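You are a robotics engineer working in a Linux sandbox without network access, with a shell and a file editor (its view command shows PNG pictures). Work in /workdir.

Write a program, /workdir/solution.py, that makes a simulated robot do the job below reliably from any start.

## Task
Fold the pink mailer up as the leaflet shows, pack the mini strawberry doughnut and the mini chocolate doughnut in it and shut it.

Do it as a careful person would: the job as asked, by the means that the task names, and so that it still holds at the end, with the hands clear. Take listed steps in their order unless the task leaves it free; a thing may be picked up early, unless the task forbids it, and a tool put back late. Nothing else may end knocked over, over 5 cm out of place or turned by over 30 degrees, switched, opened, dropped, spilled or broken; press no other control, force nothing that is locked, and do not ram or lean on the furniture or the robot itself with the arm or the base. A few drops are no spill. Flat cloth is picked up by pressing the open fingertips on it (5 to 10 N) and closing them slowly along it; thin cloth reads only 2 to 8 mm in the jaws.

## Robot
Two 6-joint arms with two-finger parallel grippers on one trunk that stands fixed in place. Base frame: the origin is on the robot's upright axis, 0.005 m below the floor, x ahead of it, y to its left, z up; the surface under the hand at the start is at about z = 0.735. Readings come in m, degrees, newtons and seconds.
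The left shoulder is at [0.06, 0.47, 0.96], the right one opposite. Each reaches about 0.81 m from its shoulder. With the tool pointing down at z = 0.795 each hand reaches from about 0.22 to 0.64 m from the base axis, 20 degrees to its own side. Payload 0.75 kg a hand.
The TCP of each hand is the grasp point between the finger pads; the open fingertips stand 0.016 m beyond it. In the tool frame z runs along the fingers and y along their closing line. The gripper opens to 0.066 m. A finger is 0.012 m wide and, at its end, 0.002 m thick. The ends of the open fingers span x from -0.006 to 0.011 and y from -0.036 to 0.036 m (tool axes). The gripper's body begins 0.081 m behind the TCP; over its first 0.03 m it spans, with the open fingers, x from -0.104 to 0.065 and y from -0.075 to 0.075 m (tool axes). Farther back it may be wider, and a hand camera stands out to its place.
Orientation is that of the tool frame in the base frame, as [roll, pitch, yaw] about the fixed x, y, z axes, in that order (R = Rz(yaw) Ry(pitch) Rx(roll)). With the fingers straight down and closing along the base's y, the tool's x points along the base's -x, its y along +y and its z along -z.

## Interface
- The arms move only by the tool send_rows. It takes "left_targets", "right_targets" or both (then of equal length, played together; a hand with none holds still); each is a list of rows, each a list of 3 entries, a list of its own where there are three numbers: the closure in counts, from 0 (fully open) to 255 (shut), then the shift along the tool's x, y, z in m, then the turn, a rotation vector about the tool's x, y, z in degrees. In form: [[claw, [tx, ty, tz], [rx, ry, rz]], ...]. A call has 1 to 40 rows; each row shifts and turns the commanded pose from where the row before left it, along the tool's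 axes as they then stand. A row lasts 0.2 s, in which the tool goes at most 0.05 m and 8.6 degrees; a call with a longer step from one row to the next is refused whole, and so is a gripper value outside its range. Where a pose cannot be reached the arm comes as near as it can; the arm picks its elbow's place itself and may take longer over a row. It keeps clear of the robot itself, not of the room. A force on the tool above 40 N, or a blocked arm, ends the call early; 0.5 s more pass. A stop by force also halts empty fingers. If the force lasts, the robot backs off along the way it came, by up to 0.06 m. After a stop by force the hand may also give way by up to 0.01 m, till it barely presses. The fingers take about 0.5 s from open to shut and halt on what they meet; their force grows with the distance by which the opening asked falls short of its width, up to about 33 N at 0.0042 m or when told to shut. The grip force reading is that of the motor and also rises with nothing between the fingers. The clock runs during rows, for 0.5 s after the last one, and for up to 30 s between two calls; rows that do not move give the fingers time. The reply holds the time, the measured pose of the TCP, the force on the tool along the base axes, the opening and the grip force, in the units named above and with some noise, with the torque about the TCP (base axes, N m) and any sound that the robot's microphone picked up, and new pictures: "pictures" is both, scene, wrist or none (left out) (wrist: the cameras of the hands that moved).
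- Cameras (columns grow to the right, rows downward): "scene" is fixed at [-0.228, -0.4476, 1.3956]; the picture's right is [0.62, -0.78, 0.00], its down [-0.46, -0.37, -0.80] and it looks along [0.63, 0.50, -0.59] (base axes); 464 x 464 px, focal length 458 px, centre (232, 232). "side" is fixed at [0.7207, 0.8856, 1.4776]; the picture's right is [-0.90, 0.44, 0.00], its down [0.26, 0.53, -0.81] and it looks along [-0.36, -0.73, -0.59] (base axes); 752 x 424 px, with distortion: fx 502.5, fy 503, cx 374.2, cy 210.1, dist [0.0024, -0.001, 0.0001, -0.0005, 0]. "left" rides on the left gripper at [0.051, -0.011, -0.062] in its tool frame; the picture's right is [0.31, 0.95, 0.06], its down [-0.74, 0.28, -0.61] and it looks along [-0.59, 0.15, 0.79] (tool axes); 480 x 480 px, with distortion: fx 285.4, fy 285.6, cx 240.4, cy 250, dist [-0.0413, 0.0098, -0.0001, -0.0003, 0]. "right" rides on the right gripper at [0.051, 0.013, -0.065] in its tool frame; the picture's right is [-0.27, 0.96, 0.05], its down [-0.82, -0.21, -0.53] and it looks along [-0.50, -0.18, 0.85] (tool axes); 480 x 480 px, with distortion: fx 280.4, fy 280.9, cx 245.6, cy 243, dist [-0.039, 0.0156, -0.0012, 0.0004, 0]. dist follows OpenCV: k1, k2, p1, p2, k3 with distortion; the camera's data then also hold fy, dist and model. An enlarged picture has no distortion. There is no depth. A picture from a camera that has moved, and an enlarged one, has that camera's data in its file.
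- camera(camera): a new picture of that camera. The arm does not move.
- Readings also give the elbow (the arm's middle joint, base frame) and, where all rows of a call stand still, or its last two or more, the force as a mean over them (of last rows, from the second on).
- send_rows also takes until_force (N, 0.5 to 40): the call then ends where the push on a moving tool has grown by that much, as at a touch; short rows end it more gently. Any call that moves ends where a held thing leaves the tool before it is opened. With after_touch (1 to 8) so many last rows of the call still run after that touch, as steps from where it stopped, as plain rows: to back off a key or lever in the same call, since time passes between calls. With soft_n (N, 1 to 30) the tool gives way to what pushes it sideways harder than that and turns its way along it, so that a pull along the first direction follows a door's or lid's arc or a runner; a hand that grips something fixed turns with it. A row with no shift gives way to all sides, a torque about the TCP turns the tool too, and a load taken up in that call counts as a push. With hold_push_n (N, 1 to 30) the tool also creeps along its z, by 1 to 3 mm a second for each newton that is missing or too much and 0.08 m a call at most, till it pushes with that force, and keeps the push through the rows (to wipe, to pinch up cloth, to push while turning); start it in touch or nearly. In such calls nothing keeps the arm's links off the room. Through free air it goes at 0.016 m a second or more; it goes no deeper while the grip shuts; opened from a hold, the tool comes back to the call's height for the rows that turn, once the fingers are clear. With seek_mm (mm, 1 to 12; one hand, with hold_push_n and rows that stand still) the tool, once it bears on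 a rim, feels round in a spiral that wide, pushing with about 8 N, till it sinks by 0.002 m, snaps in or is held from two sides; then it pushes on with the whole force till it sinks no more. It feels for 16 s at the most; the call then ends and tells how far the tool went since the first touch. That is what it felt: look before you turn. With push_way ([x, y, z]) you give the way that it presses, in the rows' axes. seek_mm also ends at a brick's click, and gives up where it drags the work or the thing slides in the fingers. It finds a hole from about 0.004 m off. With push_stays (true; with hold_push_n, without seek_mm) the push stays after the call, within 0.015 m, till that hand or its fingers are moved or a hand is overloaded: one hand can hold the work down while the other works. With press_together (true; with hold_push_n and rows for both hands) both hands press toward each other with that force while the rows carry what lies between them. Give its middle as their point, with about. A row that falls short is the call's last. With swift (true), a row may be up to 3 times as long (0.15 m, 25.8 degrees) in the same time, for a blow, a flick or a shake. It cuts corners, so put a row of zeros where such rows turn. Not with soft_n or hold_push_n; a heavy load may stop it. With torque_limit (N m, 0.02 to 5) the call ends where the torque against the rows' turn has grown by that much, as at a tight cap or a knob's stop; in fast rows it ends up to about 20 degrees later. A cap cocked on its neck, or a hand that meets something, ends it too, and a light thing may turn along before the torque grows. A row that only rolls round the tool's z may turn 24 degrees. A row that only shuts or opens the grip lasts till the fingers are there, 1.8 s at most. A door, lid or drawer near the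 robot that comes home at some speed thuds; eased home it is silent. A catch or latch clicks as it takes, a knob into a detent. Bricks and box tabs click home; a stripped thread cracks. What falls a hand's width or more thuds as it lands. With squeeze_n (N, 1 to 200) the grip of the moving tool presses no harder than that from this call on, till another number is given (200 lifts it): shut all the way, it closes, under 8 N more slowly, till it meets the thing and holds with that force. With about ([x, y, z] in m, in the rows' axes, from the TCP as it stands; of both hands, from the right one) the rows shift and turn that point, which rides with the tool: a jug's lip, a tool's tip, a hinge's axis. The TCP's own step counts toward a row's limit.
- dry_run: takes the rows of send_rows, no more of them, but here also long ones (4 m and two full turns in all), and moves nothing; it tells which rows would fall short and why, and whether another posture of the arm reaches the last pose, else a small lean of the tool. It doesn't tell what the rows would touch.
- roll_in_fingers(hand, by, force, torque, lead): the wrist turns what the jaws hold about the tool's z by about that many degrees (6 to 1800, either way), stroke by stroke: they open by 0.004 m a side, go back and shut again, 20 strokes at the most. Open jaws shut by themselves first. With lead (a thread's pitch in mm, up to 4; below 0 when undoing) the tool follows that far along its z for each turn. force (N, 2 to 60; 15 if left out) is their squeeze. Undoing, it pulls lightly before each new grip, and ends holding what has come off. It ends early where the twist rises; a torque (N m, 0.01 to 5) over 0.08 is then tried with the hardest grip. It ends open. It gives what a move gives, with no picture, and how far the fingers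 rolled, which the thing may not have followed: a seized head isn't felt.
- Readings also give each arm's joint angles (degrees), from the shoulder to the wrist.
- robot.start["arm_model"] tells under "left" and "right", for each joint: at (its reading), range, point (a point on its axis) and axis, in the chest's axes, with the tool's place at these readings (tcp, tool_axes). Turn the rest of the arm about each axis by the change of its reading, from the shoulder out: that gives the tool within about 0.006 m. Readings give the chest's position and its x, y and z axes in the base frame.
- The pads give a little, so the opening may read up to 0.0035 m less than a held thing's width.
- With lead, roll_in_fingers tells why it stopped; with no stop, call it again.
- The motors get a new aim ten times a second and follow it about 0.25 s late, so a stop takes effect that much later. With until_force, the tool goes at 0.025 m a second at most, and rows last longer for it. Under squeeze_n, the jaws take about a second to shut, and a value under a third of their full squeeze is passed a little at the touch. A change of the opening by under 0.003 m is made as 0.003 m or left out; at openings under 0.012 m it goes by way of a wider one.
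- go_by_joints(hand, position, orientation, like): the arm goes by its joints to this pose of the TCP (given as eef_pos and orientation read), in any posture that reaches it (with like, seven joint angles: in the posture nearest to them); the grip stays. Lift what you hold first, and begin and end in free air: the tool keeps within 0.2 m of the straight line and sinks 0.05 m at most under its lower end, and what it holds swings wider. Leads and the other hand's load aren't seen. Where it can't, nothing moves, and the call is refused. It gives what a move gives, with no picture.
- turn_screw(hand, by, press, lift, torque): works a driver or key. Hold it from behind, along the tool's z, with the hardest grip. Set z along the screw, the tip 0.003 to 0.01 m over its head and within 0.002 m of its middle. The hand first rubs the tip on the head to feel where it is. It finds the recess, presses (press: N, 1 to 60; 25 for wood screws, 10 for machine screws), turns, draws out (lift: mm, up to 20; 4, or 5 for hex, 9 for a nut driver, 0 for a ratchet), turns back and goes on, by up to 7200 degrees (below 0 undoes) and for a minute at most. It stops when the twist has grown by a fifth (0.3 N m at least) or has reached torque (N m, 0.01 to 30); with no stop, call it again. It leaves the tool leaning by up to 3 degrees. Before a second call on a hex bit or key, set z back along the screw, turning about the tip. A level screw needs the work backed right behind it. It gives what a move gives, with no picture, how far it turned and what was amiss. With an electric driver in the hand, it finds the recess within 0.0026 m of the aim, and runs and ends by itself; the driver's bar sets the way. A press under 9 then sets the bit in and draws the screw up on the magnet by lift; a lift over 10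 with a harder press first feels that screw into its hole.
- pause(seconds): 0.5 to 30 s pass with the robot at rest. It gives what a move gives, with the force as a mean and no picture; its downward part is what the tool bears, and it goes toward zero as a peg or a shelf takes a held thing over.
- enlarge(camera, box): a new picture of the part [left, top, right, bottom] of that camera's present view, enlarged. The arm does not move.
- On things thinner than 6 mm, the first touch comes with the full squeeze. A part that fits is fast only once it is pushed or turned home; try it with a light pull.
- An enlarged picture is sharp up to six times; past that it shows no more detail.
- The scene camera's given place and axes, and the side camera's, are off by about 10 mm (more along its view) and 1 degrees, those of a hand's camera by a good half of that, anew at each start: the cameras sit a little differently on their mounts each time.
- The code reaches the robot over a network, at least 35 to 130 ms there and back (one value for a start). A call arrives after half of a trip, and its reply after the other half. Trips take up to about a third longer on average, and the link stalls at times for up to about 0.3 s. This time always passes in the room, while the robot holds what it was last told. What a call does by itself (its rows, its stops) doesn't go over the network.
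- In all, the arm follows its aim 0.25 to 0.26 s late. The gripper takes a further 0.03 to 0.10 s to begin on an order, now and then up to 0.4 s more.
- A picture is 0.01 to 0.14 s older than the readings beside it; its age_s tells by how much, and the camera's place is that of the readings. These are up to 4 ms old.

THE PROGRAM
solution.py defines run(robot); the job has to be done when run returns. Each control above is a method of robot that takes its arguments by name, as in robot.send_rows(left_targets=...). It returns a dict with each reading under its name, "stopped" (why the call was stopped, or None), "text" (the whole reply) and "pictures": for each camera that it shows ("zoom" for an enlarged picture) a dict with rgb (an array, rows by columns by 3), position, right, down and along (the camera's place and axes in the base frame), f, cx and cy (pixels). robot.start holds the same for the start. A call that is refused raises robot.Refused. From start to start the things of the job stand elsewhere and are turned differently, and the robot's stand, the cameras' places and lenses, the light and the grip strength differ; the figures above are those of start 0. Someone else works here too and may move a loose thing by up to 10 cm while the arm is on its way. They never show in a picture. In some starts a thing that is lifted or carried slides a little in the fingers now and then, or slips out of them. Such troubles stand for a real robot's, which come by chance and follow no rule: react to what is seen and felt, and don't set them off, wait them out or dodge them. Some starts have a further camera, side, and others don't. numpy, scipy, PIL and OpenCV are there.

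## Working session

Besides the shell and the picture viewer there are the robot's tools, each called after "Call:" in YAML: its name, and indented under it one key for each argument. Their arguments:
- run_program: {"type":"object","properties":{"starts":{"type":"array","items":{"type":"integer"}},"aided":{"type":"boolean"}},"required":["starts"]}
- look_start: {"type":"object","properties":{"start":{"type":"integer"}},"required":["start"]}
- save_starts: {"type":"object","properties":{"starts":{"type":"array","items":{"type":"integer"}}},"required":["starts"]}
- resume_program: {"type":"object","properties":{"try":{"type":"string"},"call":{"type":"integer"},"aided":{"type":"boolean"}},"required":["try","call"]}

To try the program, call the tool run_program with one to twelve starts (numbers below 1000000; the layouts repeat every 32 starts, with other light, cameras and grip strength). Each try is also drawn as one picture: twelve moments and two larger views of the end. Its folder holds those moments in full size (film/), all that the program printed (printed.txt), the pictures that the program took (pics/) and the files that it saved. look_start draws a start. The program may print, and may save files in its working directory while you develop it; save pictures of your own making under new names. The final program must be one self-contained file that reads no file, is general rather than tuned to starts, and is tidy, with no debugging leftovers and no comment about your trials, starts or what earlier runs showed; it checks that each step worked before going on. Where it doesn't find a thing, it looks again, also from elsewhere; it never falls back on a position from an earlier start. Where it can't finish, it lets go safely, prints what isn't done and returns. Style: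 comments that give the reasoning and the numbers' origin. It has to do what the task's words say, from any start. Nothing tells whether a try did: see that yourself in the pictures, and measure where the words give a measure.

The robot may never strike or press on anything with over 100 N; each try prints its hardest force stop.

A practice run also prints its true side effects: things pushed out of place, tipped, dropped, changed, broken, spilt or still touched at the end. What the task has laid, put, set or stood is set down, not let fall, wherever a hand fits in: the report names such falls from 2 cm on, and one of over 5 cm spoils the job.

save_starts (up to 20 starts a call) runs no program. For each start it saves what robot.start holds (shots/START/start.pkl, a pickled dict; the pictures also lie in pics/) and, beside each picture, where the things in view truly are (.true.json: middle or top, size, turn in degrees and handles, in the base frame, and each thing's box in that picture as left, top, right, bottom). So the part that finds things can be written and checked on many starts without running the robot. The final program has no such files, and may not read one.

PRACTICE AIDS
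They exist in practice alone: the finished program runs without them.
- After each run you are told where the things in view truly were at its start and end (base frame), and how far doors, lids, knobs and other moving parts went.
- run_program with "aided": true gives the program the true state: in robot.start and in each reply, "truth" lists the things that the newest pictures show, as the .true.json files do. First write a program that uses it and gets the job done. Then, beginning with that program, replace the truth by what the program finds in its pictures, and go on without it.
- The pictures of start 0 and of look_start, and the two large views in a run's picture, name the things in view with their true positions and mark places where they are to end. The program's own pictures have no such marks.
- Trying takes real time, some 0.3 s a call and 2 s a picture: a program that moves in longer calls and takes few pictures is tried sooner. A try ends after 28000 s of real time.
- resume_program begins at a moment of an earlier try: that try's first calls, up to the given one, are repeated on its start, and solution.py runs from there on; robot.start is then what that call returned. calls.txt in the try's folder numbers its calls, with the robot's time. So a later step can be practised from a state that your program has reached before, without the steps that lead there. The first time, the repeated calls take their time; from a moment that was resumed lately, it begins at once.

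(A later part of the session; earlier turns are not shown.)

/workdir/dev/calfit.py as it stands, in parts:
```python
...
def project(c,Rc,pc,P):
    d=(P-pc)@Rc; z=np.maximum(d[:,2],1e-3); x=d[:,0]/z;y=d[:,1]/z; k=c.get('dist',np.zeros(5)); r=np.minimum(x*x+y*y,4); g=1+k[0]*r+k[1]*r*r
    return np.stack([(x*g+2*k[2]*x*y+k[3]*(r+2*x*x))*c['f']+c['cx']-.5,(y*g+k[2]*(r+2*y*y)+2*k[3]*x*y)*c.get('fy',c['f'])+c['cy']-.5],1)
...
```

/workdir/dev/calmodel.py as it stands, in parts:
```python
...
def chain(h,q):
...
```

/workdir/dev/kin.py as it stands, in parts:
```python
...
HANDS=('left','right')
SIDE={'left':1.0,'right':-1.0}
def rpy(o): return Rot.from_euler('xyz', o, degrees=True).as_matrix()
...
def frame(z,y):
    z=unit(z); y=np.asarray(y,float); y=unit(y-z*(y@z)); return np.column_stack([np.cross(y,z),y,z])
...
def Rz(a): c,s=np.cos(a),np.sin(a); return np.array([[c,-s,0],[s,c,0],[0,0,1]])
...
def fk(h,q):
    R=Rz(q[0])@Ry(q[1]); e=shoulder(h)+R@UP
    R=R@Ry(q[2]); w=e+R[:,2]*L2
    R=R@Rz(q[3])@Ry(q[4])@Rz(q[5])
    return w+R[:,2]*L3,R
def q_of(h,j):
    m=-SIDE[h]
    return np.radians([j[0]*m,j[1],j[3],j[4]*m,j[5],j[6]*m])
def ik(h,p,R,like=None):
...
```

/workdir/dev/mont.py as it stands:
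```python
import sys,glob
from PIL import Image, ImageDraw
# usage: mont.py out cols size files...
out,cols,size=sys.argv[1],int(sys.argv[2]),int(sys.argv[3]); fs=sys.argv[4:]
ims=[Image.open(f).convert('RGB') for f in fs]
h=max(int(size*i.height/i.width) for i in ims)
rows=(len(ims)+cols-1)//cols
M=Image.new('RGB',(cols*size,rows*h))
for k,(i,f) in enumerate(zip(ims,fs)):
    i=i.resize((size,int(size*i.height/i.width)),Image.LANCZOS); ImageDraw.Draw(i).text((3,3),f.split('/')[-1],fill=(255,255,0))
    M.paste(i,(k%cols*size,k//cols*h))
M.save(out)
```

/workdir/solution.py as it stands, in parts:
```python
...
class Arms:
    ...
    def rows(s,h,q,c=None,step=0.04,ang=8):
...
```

```bash
cd /workdir
cat > dev/lib2.py <<'E'
np.set_printoptions(suppress=True,linewidth=200,precision=1)
CAL={12:{'left':([0.78,-0.39,0.41,-2.99,0.81,-0.48],[4.58,3.47,-0.12]),'right':([-0.25,0.29,-0.41,0.67,-0.06,-0.56],[-2.33,-0.58,-0.17])},
     15:{'left':([-0.41,-0.13,-0.48,0.66,-0.63,0.06],[-3.24,1.1,-2.51]),'right':([-0.48,-0.24,0.45,1.22,-0.29,0.6],[-0.18,-0.92,-0.69])}}
TIP=np.array([0.0025,0,0.016])
LAGP=np.radians([.15,.45,.45,.25,.2,.2]); LAGM=-np.radians([.15,1.45,.3,.25,.35,.2])
LO=np.radians([-170,-100,4,-170,-100,-170]); HI=np.radians([170,69,175,170,124,170])
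SHORT={'front wall':'F','back wall':'B','lid':'lid','tuck flap':'flap'}
for a,b in(('left','L'),('right','R')):
    for c,d in(('front ear','fe'),('back ear','be'),('outer wall','out'),('wall top','top'),('inner wall','in'),('lid wing','wing')): SHORT[a+' '+c]=b+d
def q_meas(h,r):
    q=q_of(h,r[h+'_joint angles'])
    return ik(h,np.array(r[h+'_eef_pos']),rpy(r[h+'_orientation']),q)
def dirv(az,el): az,el=np.radians([az,el]); return np.array([np.cos(az)*np.cos(el),np.sin(az)*np.cos(el),-np.sin(el)])
class X:
    """Experiment driver; poses in mm in the blank's frame, z from the table."""
    def __init__(s,robot,start):
        s.robot=robot; s.last=robot.start; s.out=open('log.txt','w')
        s.off={h:np.radians(CAL[start][h][0]) for h in HANDS}; s.sh={h:np.array(CAL[start][h][1])/1e3 for h in HANDS}
        s.q={h:q_meas(h,robot.start) for h in HANDS}; s.qc=dict(s.q); s.lag={h:np.zeros(6) for h in HANDS}
        s.c={h:(0 if robot.start[h+'_width']>0.06 else 255) for h in HANDS}; s.T={}; s.take(robot.start); s.zt={12:0.7205,15:0.7378}[start]; s.reframe()
    def take(s,r):
        s.seen=[]
        for t in r.get('truth') or []:
            n=SHORT.get(t['name'][12:],t['name']) if t['name'].startswith('pink') else t['name']; s.T[n]=t; s.seen.append(n)
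    def reframe(s):
        m=s.T['pink mailer']; s.C=np.array(m['centre'][:2]+[s.zt]); s.Rm=Rz(np.radians(m['yaw']+90))
    def p(s,*a): print(*a,file=s.out,flush=True)
    def solve(s,h,tip,R,like):
        R=s.Rm@R; q=ik(h,s.C+s.Rm@np.array(tip,float)/1e3-R@TIP-s.sh[h],R,like+s.off[h])-s.off[h]
        if (q<LO).any() or (q>HI).any() or q[2]<A1+0.03: s.p('!! limit',h,tip,np.degrees(q)); raise RuntimeError('limit')
        return q
    def pose(s,h,q=None):
        p,R=fk(h,(s.q[h] if q is None else q)+s.off[h]); return s.Rm.T@(p+R@TIP+s.sh[h]-s.C)*1e3,s.Rm.T@R
    def line(s,h,way,step=8,ang=5):
        """way: list of (tip,R[,claw]); returns [(q,claw)]"""
        out=[]; q=s.q[h]; p0,R0=s.pose(h); c=s.c[h]
        for w in way:
            p1=p0 if w[0] is None else np.array(w[0],float); R1=R0 if len(w)<2 or w[1] is None else w[1]; c1=w[2] if len(w)>2 else c
            rv=Rot.from_matrix(R0.T@R1).as_rotvec()
            n=int(max(1,np.ceil(np.linalg.norm(p1-p0)/step),np.ceil(np.degrees(np.linalg.norm(rv))/ang)))
            for i in range(1,n+1):
                q=s.solve(h,p0+(p1-p0)*i/n,R0@Rot.from_rotvec(rv*i/n).as_matrix(),q); out.append((q,c+(c1-c)*i/n))
            p0,R0,c=p1,R1,c1
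        return out
    def joint(s,h,tip,R,c=None,like=None):
        c=s.c[h] if c is None else c
        R_=s.Rm@R; q=ik(h,s.C+s.Rm@np.array(tip,float)/1e3-R_@TIP,R_); q=s.solve(h,tip,R,q if like is None else like)
        n=max(1,int(np.ceil(np.abs(q-s.q[h]).max()/np.radians(7))))
        while True:
            Q=[s.q[h]+(q-s.q[h])*i/n for i in range(n+1)]; P=[fk(h,x) for x in Q]
            if all(np.linalg.norm(a[0]-b[0])<0.03 and Rot.from_matrix(a[1].T@b[1]).magnitude()<0.1 for a,b in zip(P,P[1:])): return [(x,c) for x in Q[1:]]
            n+=1
    def play(s,tag='',look=False,rest=1,left=None,right=None,**kw):
        paths={h:p for h,p in(('left',left),('right',right)) if p}
        n=max(len(p) for p in paths.values())+rest; rows={}
        for h,path in paths.items():
            path=path+[path[-1]]*(n-len(path)); rows[h]=[]
            for q,c in path:
                d=q-s.q[h]; s.lag[h]=np.clip(s.lag[h]+d*4,LAGM,LAGP)
                a=fk(h,s.qc[h]); s.q[h]=q; s.qc[h]=q+s.lag[h]; b=fk(h,s.qc[h]); s.c[h]=c
                rows[h].append([float(c),(a[1].T@(b[0]-a[0])).tolist(),Rot.from_matrix(a[1].T@b[1]).as_rotvec(degrees=True).tolist()])
        for i in range(0,n,40):
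            r=s.robot.send_rows(**{h+'_targets':v[i:i+40] for h,v in rows.items()},pictures='scene' if look and i+40>=n else 'none',**kw); s.last=r
            extra=[l for l in r['text'].split('\n') if not l.startswith(('t:','left_','right_','chest','left joints','right joints'))]
            if extra: s.p('  >>',extra)
            if r['stopped']:
                for h in rows: s.q[h]=s.qc[h]=q_meas(h,r); s.lag[h]*=0
                break
        s.p('%s #%d'%(tag,s.robot._n),*['%s at%s e%s F%s w%.1f'%(h[0],s.pose(h,q_meas(h,r))[0],s.pose(h,q_meas(h,r))[0]-s.pose(h)[0],(s.Rm.T@r[h+'_ft_force']).round(),r[h+'_width']*1e3) for h in rows])
        if look: s.take(r); s.state()
        if look==2: s.zoom()
        return r
    def state(s):
        m=s.T['pink mailer']
        s.p('     box',s.Rm.T@(m['centre']-s.C)*1e3,m['yaw'],m['tilt'],'' if 'pink mailer' in s.seen else '(old)',' '.join('%s=%.0f'%(k,s.T[k]['now']) for k in sorted(s.seen) if 'now' in s.T[k] and abs(s.T[k]['now'])>=0.5))
    def zoom(s,cams=('scene','side'),at=(20,0,40),hw=0.24):
        for cn in cams:
            cam=s.cams[cn]; P=s.C+s.Rm@np.array(at)/1e3; d=P-cam['position']; z=d@cam['along']
            c=np.array([d@cam['right']/z*cam['f']+cam['cx'],d@cam['down']/z*cam['f']+cam['cy']]); w=hw/z*cam['f']; H,W=cam['rgb'].shape[:2]
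            s.robot.enlarge(camera=cn,box=[max(0,c[0]-w),max(0,c[1]-w),min(W,c[0]+w),min(H,c[1]+w)])
    @property
    def cams(s):
        if not hasattr(s,'_c'): s._c={cn:s.robot.start['pictures'].get(cn) or s.robot.camera(camera=cn)['pictures'][cn] for cn in('scene','side')}
        return s._c
    def L(s,tag,*way,look=False,step=8,**kw): return s.play(tag,look,left=s.line('left',way,step),**kw)
    def R(s,tag,*way,look=False,step=8,**kw): return s.play(tag,look,right=s.line('right',way,step),**kw)
E
cat > dev/mk <<'E'
#!/bin/sh
cat /workdir/dev/kin.py /workdir/dev/lib2.py - > /workdir/solution.py
E
chmod +x dev/mk; dev/mk <<'E'
def run(robot):
    x=X(robot,12)
    RH=frame(dirv(90,65),[1,0,0]); RH=frame(dirv(70,65),[-1,0,0])
    RS=frame(dirv(-90,48),[0,1,0])
    x.play('over',left=x.joint('left',(-25,255,40),RS,255),right=x.joint('right',(0,-20,40),RH,255))
    for z in(10,5,2,-2,-8): x.R('hold',((0,-20,z),),step=4)
    for z in(10,5,2,0,-2): x.L('down',((-25,255,z),),step=4)
    for v in(245,240,236,232,228): x.L('in',((-25,v,-1),),step=3,look=True)
    x.zoom(at=(-25,235,10),hw=0.08)
    for v,z in((228,4),(228,10),(226,20),(215,30)): x.L('up',((-25,v,z),),step=3,look=True)
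    x.zoom(at=(-25,200,10),hw=0.12)
    x.L('back',((-25,260,30),),look=True)
E
```

```text
(no output)
```

Call:
run_program:
  starts: [12]
  aided: true

```text
start 12: the program ran to its end; ended at 35 s after 25 calls; force stops 0; side effects: gift is still touched; picture: runs/007_start12/film.png
truly, at the start (base frame, m): pink mailer middle [0.35, -0.019, 0.722], turned -85.0 degrees; mini strawberry doughnut middle [0.432, 0.297, 0.735], turned 90.0 degrees; pink mailer inside top [0.354, -0.019, 0.723], turned -85.0 degrees; mini chocolate doughnut middle [0.451, -0.253, 0.735], turned 1.0 degrees; pink mailer right outer wall middle [0.36, -0.148, 0.722], turned to -0.0 degrees (shut 90.0, open 0.0); pink mailer right front ear middle [0.278, -0.136, 0.722], turned to -0.0 degrees (shut 90.0, open 0.0); pink mailer right wall top middle [0.363, -0.186, 0.722], turned to -0.0 degrees (shut 90.0, open 0.0); pink mailer right inner wall middle [0.366, -0.224, 0.722], turned to -0.0 degrees (shut 90.0, open 0.0); pink mailer left inner wall middle [0.333, 0.186, 0.722], turned to -0.0 degrees (shut 90.0, open 0.0); pink mailer left wall top middle [0.336, 0.148, 0.722], turned to -0.0 degrees (shut 90.0, open 0.0); pink mailer right back ear middle [0.44, -0.123, 0.722], turned to 0.0 degrees (shut 90.0, open 0.0); pink mailer left outer wall middle [0.339, 0.11, 0.722], turned to -0.0 degrees (shut 90.0, open 0.0); pink mailer front wall middle [0.267, -0.026, 0.722], turned to -0.0 degrees (shut 90.0, open 0.0); pink mailer left front ear middle [0.26, 0.085, 0.722], turned to -0.0 degrees (shut 90.0, open 0.0); pink mailer left back ear middle [0.422, 0.098, 0.722], turned to 0.0 degrees (shut 90.0, open 0.0); pink mailer back wall middle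 [0.433, -0.012, 0.722], turned to -0.0 degrees (shut 90.0, open 0.0)
truly, at the end (base frame, m): pink mailer middle [0.357, -0.025, 0.722], turned -81.0 degrees; mini strawberry doughnut middle [0.432, 0.297, 0.735], turned 90.0 degrees; pink mailer inside top [0.361, -0.024, 0.723], turned -81.0 degrees; mini chocolate doughnut middle [0.454, -0.254, 0.735], turned 3.0 degrees; pink mailer left inner wall middle [0.327, 0.177, 0.739], turned to -13.5 degrees (shut 90.0, open 0.0); pink mailer front wall middle [0.276, -0.037, 0.722], turned to 0.0 degrees (shut 90.0, open 0.0); pink mailer back wall middle [0.44, -0.012, 0.722], turned to 0.0 degrees (shut 90.0, open 0.0); pink mailer left wall top middle [0.333, 0.139, 0.739], turned to -0.7 degrees (shut 90.0, open 0.0); pink mailer right outer wall middle [0.377, -0.152, 0.722], turned to 0.0 degrees (shut 90.0, open 0.0); pink mailer right front ear middle [0.293, -0.146, 0.722], turned to 0.0 degrees (shut 90.0, open 0.0); pink mailer right back ear middle [0.454, -0.122, 0.722], turned to 0.0 degrees (shut 90.0, open 0.0); pink mailer left outer wall middle [0.338, 0.102, 0.73], turned to 13.2 degrees (shut 90.0, open 0.0); pink mailer left front ear middle [0.261, 0.073, 0.722], turned to 0.0 degrees (shut 90.0, open 0.0); pink mailer left back ear middle [0.422, 0.097, 0.722], turned to 0.0 degrees (shut 90.0, open 0.0); pink mailer right wall top middle [0.382, -0.191, 0.722], turned to -0.0 degrees (shut 90.0, open 0.0); pink mailer lid middle [0.52, 0.0, 0.722], turned to -0.0 degrees (shut 90.0, open 0.0)
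truly, parts that move: pink mailer right outer wall turns from 90 (shut) to 0 (open) degrees: -0 at the start, -0 to -0 on the way, 0 at the end; pink mailer right front ear turns from 90 (shut) to 0 (open) degrees: -0 at the start, -0 to -0 on the way, 0 at the end; pink mailer right wall top turns from 90 (shut) to 0 (open) degrees: -0 at the start, -0 to -0 on the way, -0 at the end; pink mailer right inner wall turns from 90 (shut) to 0 (open) degrees: -0 at the start, -0 to -0 on the way, -0 at the end; pink mailer left inner wall turns from 90 (shut) to 0 (open) degrees: -0 at the start, -34.2 to -0 on the way, -13.5 at the end; pink mailer left wall top turns from 90 (shut) to 0 (open) degrees: -0 at the start, -14.3 to -0 on the way, -0.7 at the end; pink mailer right back ear turns from 90 (shut) to 0 (open) degrees: 0 at the start, 0 to 0 on the way, 0 at the end; pink mailer left outer wall turns from 90 (shut) to 0 (open) degrees: -0 at the start, -0 to 36.6 on the way, 13.2 at the end
```

```bash
cd /workdir; cat > dev/last <<'E'
#!/bin/sh
# prints log of the newest run and makes a montage of its zooms
d=$(ls -d /workdir/runs/* | sort -V | tail -1); echo $d; cat $d/log.txt | sed 's/  */ /g; s/\[ /[/g; s/ \]/]/g; s/\. / /g; s/\.\]/]/g'
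ls $d/pics/*zoom.png >/dev/null 2>&1 && python3 /workdir/dev/mont.py /workdir/pics/m.png ${1:-4} ${2:-400} $d/pics/*zoom.png
E
chmod +x dev/last; dev/last
```

```text
/workdir/runs/007_start12
over #2 l at[-24.6 251.1 43.5] e[0.4 -3.9 3.5] F[1 -1 1] w0.0 r at[0.2 -18.3 40.9] e[0.2 1.7 0.9] F[-0 1 1] w0.0
hold #3 r at[-0.6 -19.1 10.8] e[-0.6 0.9 0.8] F[-3 -3 2] w0.0
hold #4 r at[-0.7 -18.9 6.5] e[-0.7 1.1 1.5] F[-2 -2 2] w0.0
hold #5 r at[0.3 -18 6] e[0.3 2 4] F[-4 -4 6] w0.0
hold #6 r at[1.5 -16.5 6.1] e[1.5 3.5 8.1] F[-3 -4 9] w0.0
hold #7 r at[3.3 -14 5.9] e[3.3 6 13.9] F[-6 -7 16] w0.0
down #8 l at[-23.9 252 12.2] e[1.1 -3 2.2] F[-2 2 2] w0.0
down #9 l at[-24.7 252.5 7.3] e[0.3 -2.5 2.3] F[-2 1 2] w0.0
down #10 l at[-24.8 253 4.4] e[0.2 -2 2.4] F[-2 0 1] w0.0
down #11 l at[-24.5 252.8 2.5] e[0.5 -2.2 2.5] F[-2 1 2] w0.0
down #12 l at[-24.6 252.4 0.7] e[0.4 -2.6 2.7] F[-2 1 4] w0.0
in #13 l at[-21.4 245.8 0.7] e[3.6 0.8 1.7] F[-1 12 6] w0.0
 box [3.4 4.7 1.5] -85.0 0 
in #14 l at[-21.9 242.8 0.6] e[3.1 2.8 1.6] F[-2 14 10] w0.0
 box [5.2 2.6 1.5] -84.0 0 
in #15 l at[-21.7 240 0.4] e[3.3 4 1.4] F[-2 16 10] w0.0
 box [6 -0.5 1.5] -83.0 0 
in #16 l at[-21.5 235.7 0.8] e[3.5 3.7 1.8] F[-3 17 11] w0.0
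 box [6.6 -4.6 1.5] -82.0 0 
in #17 l at[-21.1 232.9 0.5] e[3.9 4.9 1.5] F[-2 18 13] w0.0
 box [7.4 -6.7 1.5] -82.0 0 
up #20 l at[-22.1 231.3 3.9] e[2.9 3.3 -0.1] F[4 6 -4] w0.0
 box [6.5 -6.6 1.5] -81.0 0 Lin=-8 Lout=9 Ltop=-8
up #21 l at[-22.1 230 10.2] e[2.9 2 0.2] F[3 6 -5] w0.0
 box [6.5 -6.6 1.5] -81.0 0 Lin=-11 Lout=14 Ltop=-10
up #22 l at[-21.9 228 19.5] e[3.1 2 -0.5] F[3 6 -3] w0.0
 box [6.5 -6.6 1.5] -81.0 0 Lin=-13 Lout=20 Ltop=-12
up #23 l at[-21.2 217.1 31.3] e[3.8 2.1 1.3] F[0 6 -3] w0.0
 box [6.5 -6.6 1.5] -81.0 0 Lin=-34 Lout=36 Ltop=-14
back #26 l at[-23.6 256.3 33.1] e[1.4 -3.7 3.1] F[3 -1 -3] w0.0
 box [6.5 -6.6 1.5] -81.0 0 Lin=-14 Lout=13 Ltop=-1
```

```bash
cd /workdir
python3 - <<'E'
src=open('dev/calmodel.py').read().split('for run in')[0]; exec(src)
for s in(12,15):
  st,log=pickle.load(open(f'runs/006_start{s}/cal.pkl','rb'))
  for H in HANDS:
    E=[];T=[]
    for h,q0,q,r in log:
        if h!=H: continue
        qm=q_meas(h,r); A,O,_=chain(h,qm); p=fk(h,qm)[0]
        T.append([A[j]@(np.cross(p-O[j],r[h+'_ft_force'])+r[h+'_moment']) for j in range(6)]); E.append(qm-q)
    E=np.array(E);T=np.array(T)
    print(s,H,np.array([np.polyfit(E[:,j],T[:,j],1)[0] for j in range(6)]),np.array([np.corrcoef(E[:,j],T[:,j])[0,1] for j in range(6)]),T.std(0),T.mean(0))
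# fingertip check
exec(open('dev/calfit.py').read().split("if __name__")[0])
M={(12,'left'):[1.57,-1.83,-3.35,-0.36,0.53,0.76],(12,'right'):[4.72,-1.8,-11.42,0.01,-0.09,2.27],(15,'left'):[3.64,-3.64,-1.83,0.19,0.26,1.34],(15,'right'):[0.1,0.35,1.44,0.04,0.11,0.13]}
out=[]
for (s,H),x in M.items():
    x=np.array(x); st,log=pickle.load(open(f'runs/006_start{s}/cal.pkl','rb'))
    rs=[r for h,q0,q,r in log if h==H and H in r['pictures']]
    im=np.percentile([r['pictures'][H]['rgb'] for r in rs],70,axis=0); r=rs[0]; c=r['pictures'][H]
    p,R=fk(H,q_meas(H,r)); Rm=Rot.from_rotvec(x[3:],degrees=True).as_matrix()@R.T@np.column_stack([c['right'],c['down'],c['along']]); pm=R.T@(c['position']-p)+x[:3]/1e3
    P=np.array([[a,b,.016] for b in(-.033,.033) for a in(-.0035,.0025,.0085)])
    im=cv2.resize((255*(im/255)**.5).astype('u1'),None,fx=4,fy=4,interpolation=cv2.INTER_CUBIC)
    px=(project(c,Rm,pm,P)+.5)*4
    for u in px: cv2.circle(im,(int(u[0]),int(u[1])),3,(0,255,0),-1)
    out.append(np.vstack([im[int(u[1])-130:int(u[1])+170,int(u[0])-150:int(u[0])+150] for u in px[[1,4]]]))
cv2.imwrite('pics/m.png',np.hstack(out)[...,::-1])
E
```

```text
12 left [ 43.41   0.22  62.27   0.46 -46.89   0.58] [ 0.3   0.01  0.48  0.02 -0.35  0.22] [0.54 0.56 1.29 0.14 0.84 0.02] [-0.03  0.31  0.18  0.03  0.22  0.  ]
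12 right [ 37.88   3.49  81.67   8.87 -23.35   0.43] [ 0.33  0.19  0.65  0.36 -0.16  0.1 ] [0.5  0.33 1.1  0.15 0.85 0.03] [-0.07  0.22  0.19 -0.    0.17 -0.  ]
15 left [ 30.96  -0.36 108.06   1.45 -36.54  -0.2 ] [ 0.24 -0.02  0.78  0.08 -0.28 -0.06] [0.52 0.33 1.05 0.12 0.72 0.02] [-0.07  0.26  0.08  0.02  0.06  0.01]
15 right [20.66  5.56 12.3   1.77 34.24  0.21] [0.11 0.21 0.11 0.1  0.28 0.06] [0.55 0.44 1.02 0.13 0.79 0.03] [-0.06  0.15  0.02  0.    0.1   0.  ]
```

View /workdir/pics/m.png

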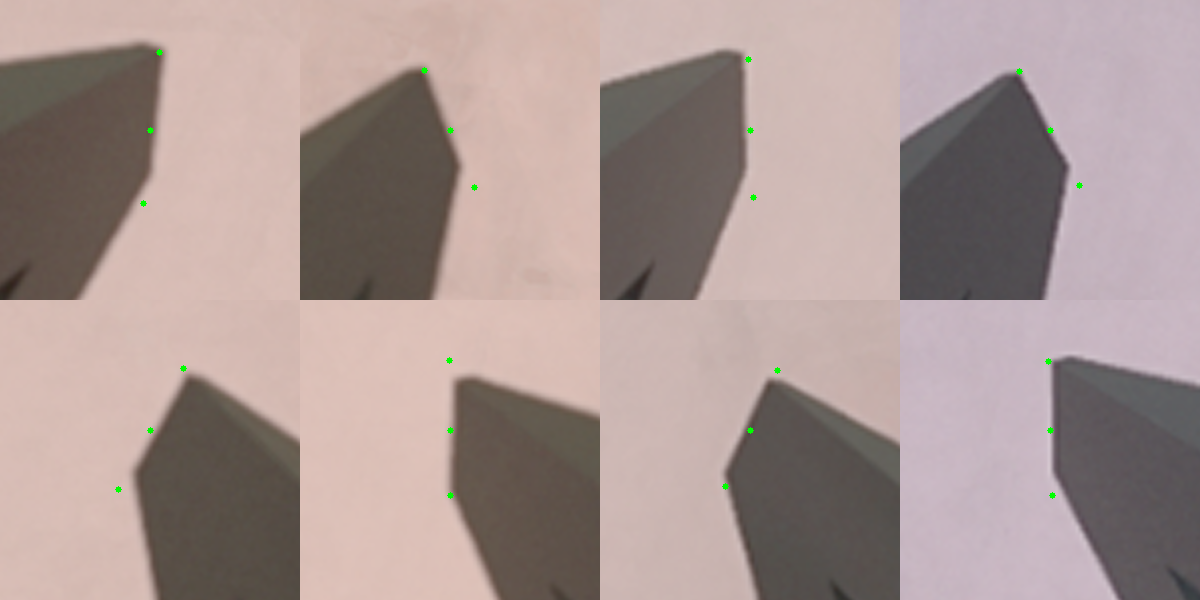

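```bash
cd /workdir; python3 - <<'E'
exec(open('dev/kin.py').read())
np.set_printoptions(suppress=True,precision=3)
def ray(s,cn,u,v):
    c=pickle.load(open(f'shots/{s}/start.pkl','rb'))['pictures'][cn]
    return c['position'],c['along']+c['right']*(u-c['cx'])/c['f']+c['down']*(v-c['cy'])/c['f']
for z in(0.86,0.88,0.9):
    print(z,[ (lambda p,d:(p+d*(z-p[2])/d[2])[:2])(*ray(*a)) for a in((1,'side',374,385),(1,'side',416,71),(0,'scene',0,178),(0,'scene',395,410),(23,'side',456,340),(2,'side',0,115),(0,'side',328,90),(12,'side',232,82))])
E
dev/mk <<'E'
def run(robot):
    x=X(robot,12); data=[]
    for h in HANDS:
        sg=SIDE[h]
        for tip,R in(((-90,200*sg,0),frame(dirv(-70*sg,85),[1*sg,0,0])),((200,185*sg,0),frame(dirv(-30*sg,60),[0.5*sg,0.86,0])),((-75,160*sg,0),frame(dirv(-110*sg,55),[1*sg,0,0]))):
            tip=np.array(tip,float)
            x.play('over',**{h:x.joint(h,tip+[0,0,70],R,255)})
            for d in((0,0,5),(0,0,-4),(0,0,-8),(0,0,-12),(5,0,-12),(-8,0,-12),(0,7,-12),(0,-7,-12),(0,0,-16),(0,0,-8),(0,0,70)):
                r=x.play('p',rest=3,**{h:x.line(h,[(tip+d,)])}); data.append((h,x.qc[h],q_meas(h,r),r[h+'_ft_force'],r[h+'_moment']))
    pickle.dump(data,open('k.pkl','wb'))
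    h='left'
    for name,R in(('cam to robot',frame([0,0,-1],[0,1,0])),('rail to robot',frame([0,0,-1],[1,0,0])),('tilt50 rail',frame(dirv(-90,50),[1,0,0])),('tilt50 cam',frame(dirv(-90,50),[0,1,0]))):
        x.play('over',left=x.joint(h,(-30,100,60),R,255))
        for z in(60,8):
            x.L('d',((-30,100,z),)); p,Rc=fk(h,x.qc[h])
            t=robot.dry_run(left_targets=[[255,(Rc.T@[-0.005,0,0]).tolist(),[0,0,0]]]*36)['text']
            x.p(name,z,(p+Rc@TIP)*1000,t[:40],t[t.find('('):][:90])
E
```

```text
0.86 [array([0.177, 0.611]), array([ 0.181, -0.538]), array([0.166, 0.562]), array([ 0.168, -0.401]), array([ 0.134, -0.612]), array([0.122, 0.72 ]), array([ 0.189, -0.519]), array([0.181, 0.495])]
0.88 [array([0.176, 0.618]), array([ 0.18 , -0.515]), array([0.151, 0.524]), array([ 0.153, -0.403]), array([ 0.123, -0.622]), array([0.107, 0.667]), array([ 0.206, -0.473]), array([0.182, 0.439])]
0.9 [array([0.175, 0.625]), array([ 0.179, -0.491]), array([0.136, 0.487]), array([ 0.138, -0.404]), array([ 0.113, -0.632]), array([0.091, 0.614]), array([ 0.223, -0.428]), array([0.183, 0.383])]
```

Call:
run_program:
  starts: [12]
  aided: true

```text
start 12: the program ran to its end; ended at 172 s after 92 calls; force stops 8, the hardest at 52 N; side effects: none; picture: runs/008_start12/film.png
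truly, at the start (base frame, m): pink mailer middle [0.35, -0.019, 0.722], turned -85.0 degrees; mini strawberry doughnut middle [0.432, 0.297, 0.735], turned 90.0 degrees; pink mailer inside top [0.354, -0.019, 0.723], turned -85.0 degrees; mini chocolate doughnut middle [0.451, -0.253, 0.735], turned 1.0 degrees; pink mailer right outer wall middle [0.36, -0.148, 0.722], turned to -0.0 degrees (shut 90.0, open 0.0); pink mailer right front ear middle [0.278, -0.136, 0.722], turned to -0.0 degrees (shut 90.0, open 0.0); pink mailer right wall top middle [0.363, -0.186, 0.722], turned to -0.0 degrees (shut 90.0, open 0.0); pink mailer right inner wall middle [0.366, -0.224, 0.722], turned to -0.0 degrees (shut 90.0, open 0.0); pink mailer left inner wall middle [0.333, 0.186, 0.722], turned to -0.0 degrees (shut 90.0, open 0.0); pink mailer left wall top middle [0.336, 0.148, 0.722], turned to -0.0 degrees (shut 90.0, open 0.0); pink mailer right back ear middle [0.44, -0.123, 0.722], turned to 0.0 degrees (shut 90.0, open 0.0); pink mailer left outer wall middle [0.339, 0.11, 0.722], turned to -0.0 degrees (shut 90.0, open 0.0); pink mailer front wall middle [0.267, -0.026, 0.722], turned to -0.0 degrees (shut 90.0, open 0.0); pink mailer left front ear middle [0.26, 0.085, 0.722], turned to -0.0 degrees (shut 90.0, open 0.0); pink mailer left back ear middle [0.422, 0.098, 0.722], turned to 0.0 degrees (shut 90.0, open 0.0); pink mailer back wall middle [0.433, -0.012, 0.722], turned to -0.0 degrees (shut 90.0, open 0.0)
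truly, at the end (base frame, m): pink mailer middle [0.35, -0.019, 0.722], turned -85.0 degrees; mini strawberry doughnut middle [0.432, 0.297, 0.735], turned 90.0 degrees; pink mailer inside top [0.354, -0.019, 0.723], turned -85.0 degrees; mini chocolate doughnut middle [0.451, -0.253, 0.735], turned 1.0 degrees; pink mailer left outer wall middle [0.339, 0.11, 0.722], turned to -0.0 degrees (shut 90.0, open 0.0); pink mailer left front ear middle [0.26, 0.085, 0.722], turned to -0.0 degrees (shut 90.0, open 0.0); pink mailer left wall top middle [0.336, 0.148, 0.722], turned to -0.0 degrees (shut 90.0, open 0.0); pink mailer right front ear middle [0.278, -0.136, 0.722], turned to -0.0 degrees (shut 90.0, open 0.0); pink mailer right wall top middle [0.363, -0.186, 0.722], turned to -0.0 degrees (shut 90.0, open 0.0); pink mailer right inner wall middle [0.366, -0.224, 0.722], turned to -0.0 degrees (shut 90.0, open 0.0); pink mailer right outer wall middle [0.36, -0.148, 0.722], turned to -0.0 degrees (shut 90.0, open 0.0); pink mailer left inner wall middle [0.333, 0.186, 0.722], turned to -0.0 degrees (shut 90.0, open 0.0); pink mailer left back ear middle [0.422, 0.098, 0.722], turned to 0.0 degrees (shut 90.0, open 0.0); pink mailer front wall middle [0.267, -0.026, 0.722], turned to -0.0 degrees (shut 90.0, open 0.0); pink mailer back wall middle [0.433, -0.012, 0.722], turned to -0.0 degrees (shut 90.0, open 0.0); pink mailer right back ear middle [0.44, -0.123, 0.722], turned to 0.0 degrees (shut 90.0, open 0.0)
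truly, parts that move: pink mailer right outer wall turns from 90 (shut) to 0 (open) degrees: -0 at the start, -0 to -0 on the way, -0 at the end; pink mailer right front ear turns from 90 (shut) to 0 (open) degrees: -0 at the start, -0 to -0 on the way, -0 at the end; pink mailer right wall top turns from 90 (shut) to 0 (open) degrees: -0 at the start, -0 to -0 on the way, -0 at the end; pink mailer right inner wall turns from 90 (shut) to 0 (open) degrees: -0 at the start, -0 to -0 on the way, -0 at the end; pink mailer left inner wall turns from 90 (shut) to 0 (open) degrees: -0 at the start, -0 to -0 on the way, -0 at the end; pink mailer left wall top turns from 90 (shut) to 0 (open) degrees: -0 at the start, -0 to -0 on the way, -0 at the end; pink mailer right back ear turns from 90 (shut) to 0 (open) degrees: 0 at the start, 0 to 0 on the way, 0 at the end; pink mailer left outer wall turns from 90 (shut) to 0 (open) degrees: -0 at the start, -0 to -0 on the way, -0 at the end
```

```bash
cd /workdir; dev/last | grep -v '^p \|^d \|^over'; python3 - <<'E'
src=open('dev/calmodel.py').read().split('for run in')[0]; exec(src)
D=pickle.load(open('runs/008_start12/k.pkl','rb'))
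for H in HANDS:
    E=[];T=[];T2=[]
    for h,q,qm,F,M in D:
        if h!=H: continue
        A,O,_=chain(h,qm); p,R=fk(h,qm)
        T.append([A[j]@(np.cross(p-O[j],F)+M) for j in range(6)]); E.append(qm-q)
    E=np.array(E);T=np.array(T)
    print(H,np.array([np.polyfit(E[:,j],T[:,j],1)[0] for j in range(6)]),np.array([np.corrcoef(E[:,j],T[:,j])[0,1] for j in range(6)]),T.std(0)/E.std(0))
for e,t in list(zip(E,T))[22:]: print(np.degrees(e),t)
E
```

```text
/workdir/runs/008_start12
 >> ["left hand out of reach, approached as far as the arm can: row 6 (row 6: the arm would meet the robot's body; short by 0.006 m and 0.0 degrees)"]
 >> ["left hand out of reach, approached as far as the arm can: row 1 (row 1: the arm would meet the robot's body; short by 0.004 m and 0.0 degrees)"]
 >> ["left hand out of reach, approached as far as the arm can: row 1 (row 1: the arm would meet the robot's body; short by 0.004 m and 0.0 degrees)"]
 >> ["left hand out of reach, approached as far as the arm can: row 1 (row 1: the arm would meet the robot's body; short by 0.004 m and 0.0 degrees)"]
 >> ["left hand out of reach, approached as far as the arm can: row 1 (row 1: the arm would meet the robot's body; short by 0.008 m and 0.0 degrees)"]
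 >> ['stops so far: 1, the hardest at 43 N', 'stopped in row 3 (right hand): the force on the tool passed its limit at 43 N (the readings are from after the stop); the commanded pose is now the measured one']
 >> ['stops so far: 2, the hardest at 43 N', 'stopped in row 4 (right hand): the force on the tool passed its limit at 43 N (the readings are from after the stop); the commanded pose is now the measured one']
 >> ['stops so far: 2, the hardest at 43 N']
 >> ['stops so far: 2, the hardest at 43 N']
 >> ['stops so far: 2, the hardest at 43 N']
 >> ['stops so far: 2, the hardest at 43 N']
 >> ['stops so far: 2, the hardest at 43 N']
 >> ['stops so far: 2, the hardest at 43 N']
 >> ['stops so far: 2, the hardest at 43 N']
 >> ['stops so far: 2, the hardest at 43 N']
 >> ['stops so far: 2, the hardest at 43 N']
 >> ['stops so far: 2, the hardest at 43 N']
 >> ['stops so far: 2, the hardest at 43 N']
 >> ['stops so far: 2, the hardest at 43 N']
 >> ['stops so far: 2, the hardest at 43 N']
 >> ['stops so far: 2, the hardest at 43 N']
 >> ['stops so far: 2, the hardest at 43 N']
 >> ['stops so far: 2, the hardest at 43 N']
 >> ['stops so far: 2, the hardest at 43 N']
 >> ['stops so far: 2, the hardest at 43 N']
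 >> ['stops so far: 2, the hardest at 43 N']
 >> ['stops so far: 2, the hardest at 43 N']
 >> ['stops so far: 2, the hardest at 43 N']
 >> ['stops so far: 2, the hardest at 43 N']
 >> ['stops so far: 3, the hardest at 50 N', 'stopped in row 3 (right hand): the force on the tool passed its limit at 50 N (the readings are from after the stop); the commanded pose is now the measured one']
 >> ['stops so far: 4, the hardest at 52 N', 'stopped in row 4 (right hand): the force on the tool passed its limit at 52 N (the readings are from after the stop); the commanded pose is now the measured one']
 >> ['stops so far: 4, the hardest at 52 N']
 >> ['stops so far: 5, the hardest at 52 N', 'stopped in row 3 (right hand): the force on the tool passed its limit at 50 N (the readings are from after the stop); the commanded pose is now the measured one']
 >> ['stops so far: 6, the hardest at 52 N', 'stopped in row 4 (right hand): the force on the tool passed its limit at 47 N (the readings are from after the stop); the commanded pose is now the measured one']
 >> ['stops so far: 7, the hardest at 52 N', 'stopped in row 4 (right hand): the force on the tool passed its limit at 51 N (the readings are from after the stop); the commanded pose is now the measured one']
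 >> ['stops so far: 8, the hardest at 52 N', 'stopped in row 4 (right hand): the force on the tool passed its limit at 44 N (the readings are from after the stop); the commanded pose is now the measured one']
 >> ['stops so far: 8, the hardest at 52 N']
 >> ['stops so far: 8, the hardest at 52 N']
 >> ['stops so far: 8, the hardest at 52 N']
cam to robot 60 [311.2 71.9 776.9] left hand would fall short: row 26, 27, (row 26: the arm would meet the robot's body; short by 0.005 m and 0.0 degrees; no clear p
 >> ['stops so far: 8, the hardest at 52 N']
cam to robot 8 [309.6 72.7 722.9] left hand would fall short: row 22, 23, (row 22: the arm would meet the robot's body; short by 0.005 m and 0.0 degrees; no clear p
 >> ['stops so far: 8, the hardest at 52 N']
 >> ['stops so far: 8, the hardest at 52 N']
rail to robot 60 [314.3 66.7 792.8] left hand would fall short: row 28, 29, (row 28: the arm would meet the robot's body; short by 0.004 m and 0.0 degrees; no clear p
 >> ['stops so far: 8, the hardest at 52 N']
rail to robot 8 [309.7 72.6 723] left hand would fall short: row 22, 23, (row 22: the arm would meet the robot's body; short by 0.005 m and 0.0 degrees; no clear p
 >> ['stops so far: 8, the hardest at 52 N']
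 >> ['stops so far: 8, the hardest at 52 N']
tilt50 rail 60 [305.9 74.1 785.4] left hand would fall short: row 25, 26, (row 25: the arm would meet the robot's body; short by 0.005 m and 0.0 degrees; no clear p
 >> ['stops so far: 8, the hardest at 52 N']
tilt50 rail 8 [301.8 73.7 722] left hand would fall short: row 10, 11, (row 10: the arm would meet the robot's body; short by 0.004 m and 0.0 degrees; no clear p
 >> ['stops so far: 8, the hardest at 52 N']
 >> ['stops so far: 8, the hardest at 52 N']
tilt50 cam 60 [305.2 74.7 784.8] left hand would fall short: row 25, 26, (row 25: the arm would meet the robot's body; short by 0.005 m and 0.0 degrees; no clear p
 >> ['stops so far: 8, the hardest at 52 N']
tilt50 cam 8 [301.6 73.8 721.9] left hand would fall short: row 20, 21, (row 20: the arm would meet the robot's body; short by 0.005 m and 0.0 degrees; no clear p
left [ 2.51  8.16  3.99  0.06 -0.51  0.03] [ 0.09  0.4   0.09  0.1  -0.09  0.14] [28.41 20.36 46.57  0.61  5.91  0.18]
right [119.33 100.32 153.3   11.86  98.     0.24] [0.84 0.82 0.75 0.47 0.57 0.06] [141.39 121.61 204.57  25.07 172.38   3.84]
[ 0.19 -1.37  0.62 -0.78  0.21  1.11] [-0.05  0.02  0.8  -0.25  0.29 -0.02]
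[ 0.2  -2.14  0.94 -1.18  0.36  1.42] [-0.32 -2.62  2.97 -0.77  1.84  0.05]
[ 0.02 -2.76  1.1  -1.54  0.85  1.77] [-1.07 -5.69  3.72 -0.94  3.    0.17]
[0. 0. 0. 0. 0. 0.] [-0.04 -1.75  0.16  0.01  0.79  0.04]
[0. 0. 0. 0. 0. 0.] [-0.26 -1.8   0.73 -0.18  0.83  0.05]
[-0.66 -3.32  0.24 -0.85  0.88  0.72] [-2.6  -8.77  0.68 -0.35  2.76  0.07]
[0. 0. 0. 0. 0. 0.] [-1.67 -3.1   0.19 -0.21  0.68  0.06]
[0. 0. 0. 0. 0. 0.] [-0.25 -2.58  1.18 -0.24  1.37  0.1 ]
[0. 0. 0. 0. 0. 0.] [-0.72 -2.64  1.06 -0.31  1.24  0.06]
[0. 0. 0. 0. 0. 0.] [-1.1  -2.69  1.37 -0.45  1.11  0.09]
[ 0.13  0.88 -0.17 -0.32 -0.49  0.3 ] [-0.5   0.55 -0.65  0.1  -0.75  0.03]
```

```bash
cd /workdir; sed -i "s/'left joints','right joints'/'left joints','right joints','stops so far'/" dev/lib2.py; python3 - <<'E'
exec(open('dev/kin.py').read())
out=[]
for s,cn in((1,'side'),(2,'side'),(23,'side'),(12,'side'),(3,'side'),(5,'side')):
    c=pickle.load(open(f'shots/{s}/start.pkl','rb'))['pictures'][cn]; im=(255*(c['rgb']/255)**.6).astype('u1')
    for z,col in((0.833,(0,255,0)),(0.783,(255,255,0))):
      for y in np.arange(-.6,.601,.02):
        d=np.array([0.18,y,z])-c['position']; w=d@c['along']
        if w>0.05: cv2.circle(im,(int(d@c['right']/w*c['f']+c['cx']),int(d@c['down']/w*c['f']+c['cy'])),1,col,-1)
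    out.append(im)
cv2.imwrite('pics/m.png',np.vstack([np.hstack(out[i:i+2]) for i in(0,2,4)])[...,::-1])
E
```

```text
(no output)
```

View /workdir/pics/m.png

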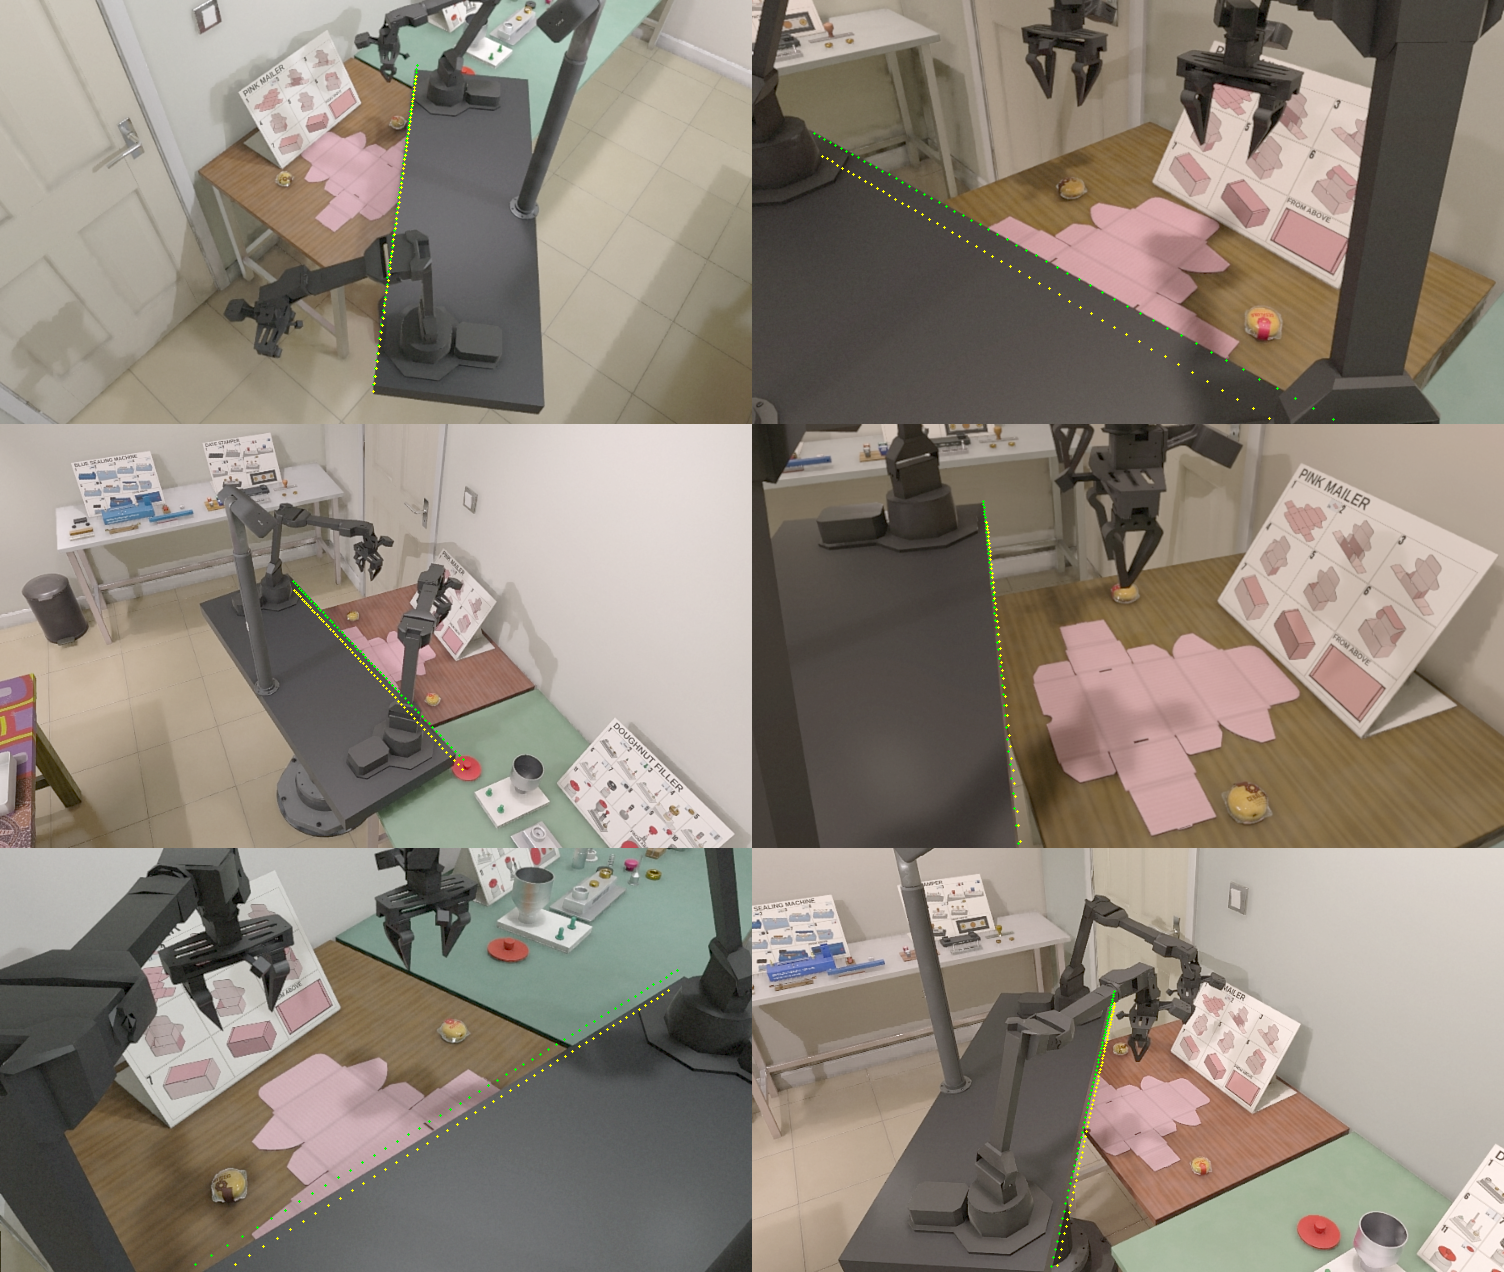

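```bash
cd /workdir
python3 - <<'E'
s=open('/workdir/dev/lib2.py').read()
s=s.replace("TIP=np.array([0.0025,0,0.016])","TIP=np.array([0.0021,0,0.016])\nKJ=np.array([100,265,227,25,80,10.])")
s=s.replace("s.c={h:(0 if","s.F={h:np.zeros(3) for h in HANDS}; s.c={h:(0 if")
s=s.replace("s.qc[h]=q+s.lag[h];","s.qc[h]=q+s.lag[h]+s.ff(h,q);")
s=s.replace("    def state(s):","""    def ff(s,h,q):
        if not s.F[h].any(): return 0
        f=lambda q:(lambda p,R:p+R@TIP)(*fk(h,q)); J=np.array([(f(q+e*1e-5)-f(q))/1e-5 for e in np.eye(6)])
        return J@(s.Rm@s.F[h])/KJ
    def hold(s,h,uv,R,z=2.7,F=6):
        z+=max(0,-min((R@[a,b,0])[2] for a in(-5,5) for b in(-1.5,1.5)))
        s.play('hold',**{h:s.line(h,[((*uv,z+15),R)])}); s.play('hold',**{h:s.line(h,[((*uv,z),R)],step=3)})
        s.F[h]=np.array([0,0,-F]); s.play('press',**{h:s.line(h,[(None,)])})
    def free(s,h,up=60):
        s.F[h]=np.zeros(3); s.play('free',**{h:s.line(h,[(None,),(s.pose(h)[0]+[0,0,up],)])})
    def state(s):""")
s+='''
def T_(R=np.eye(3),p=(0,0,0)):
    T=np.eye(4); T[:3,:3]=R; T[:3,3]=p; return T
def hinge(p,axis,deg):
    R=Rot.from_rotvec(np.array(axis,float)*np.radians(deg)).as_matrix(); p=np.array([*p,1.35]); return T_(R,p-R@p)
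def Tback(b): return hinge((47.4,0),(0,-1,0),b)
def Tlid(b,l): return Tback(b)@hinge((118.5,0),(0,-1,0),l)
def Tflap(b,l,f): return Tlid(b,l)@hinge((210,0),(0,-1,0),f)
def Twing(b,l,w,sg): return Tlid(b,l)@hinge((0,82*sg),(sg,0,0),w)
def Tfront(a): return hinge((-47.4,0),(0,1,0),a)
def Tin(o,t,i,sg): return hinge((0,93.2*sg),(sg,0,0),o)@hinge((0,164.3*sg),(sg,0,0),t)@hinge((0,171.15*sg),(sg,0,0),i)
def ap(T,p): return T[:3,:3]@np.array(p,float)+T[:3,3]
def claw(w): return 255*(1-w/66.)
'''
open('/workdir/dev/lib2.py','w').write(s)
E
cat > dev/e1.py <<'E'
def back(x):
    RH=frame(dirv(85,58),[-1,0,0])
    RS=frame(dirv(-90,58),[0,1,0])
    x.play('over',left=x.joint('left',(171,155,40),RS,255),right=x.joint('right',(-22,-72,40),RH,255))
    x.hold('right',(-22,-72),RH)
    x.L('down',((171,152,8),)); x.L('down',((171,152,0),),step=2)
    x.L('in',((171,143.5,0),),step=2,look=True)
    x.L('arc',*[(ap(Twing(0,0,a,1),(171,141.5,0.5))+[0,1.5,0],) for a in range(5,71,5)],look=2)
    x.L('off',(x.pose('left')[0]+[0,10,15],),look=True)
    w=x.T['Lwing']['now']; b=x.T['B']['now']; l=x.T['lid']['now']; x.reframe()
    R0=frame([0,-1,0],[0,0,-1])
    G=lambda b,l,v=106:(ap(Twing(b,l,w,1),(171,v,1.35)),Twing(b,l,w,1)[:3,:3]@R0)
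    x.L('pre',(*G(b,l,160),claw(20)),G(b,l),look=True)
    x.L('grip',(None,None,255),look=True,rest=3)
    x.L('lift',*[G(40*t,-10*t) for t in np.linspace(.1,1,10)],look=True)
    x.L('push',*[G(40+40*t,-10-25*t) for t in np.linspace(.1,1,10)],look=True)
    x.L('push',*[G(80+32*t,-35-25*t) for t in np.linspace(.1,1,10)],look=2)
    x.L('relax',*[G(112-22*t,-60+18*t) for t in np.linspace(.2,1,5)],look=True)
    x.L('open',(None,None,claw(30)),look=True,rest=3)
    x.L('out',G(90,-42,170),look=2)
E
(cat dev/e1.py; cat <<'E'
def run(robot):
    x=X(robot,12); back(x)
    robot.pause(seconds=20); x.L('wait',(None,),look=True)
E
) | dev/mk
```

```text
(no output)
```

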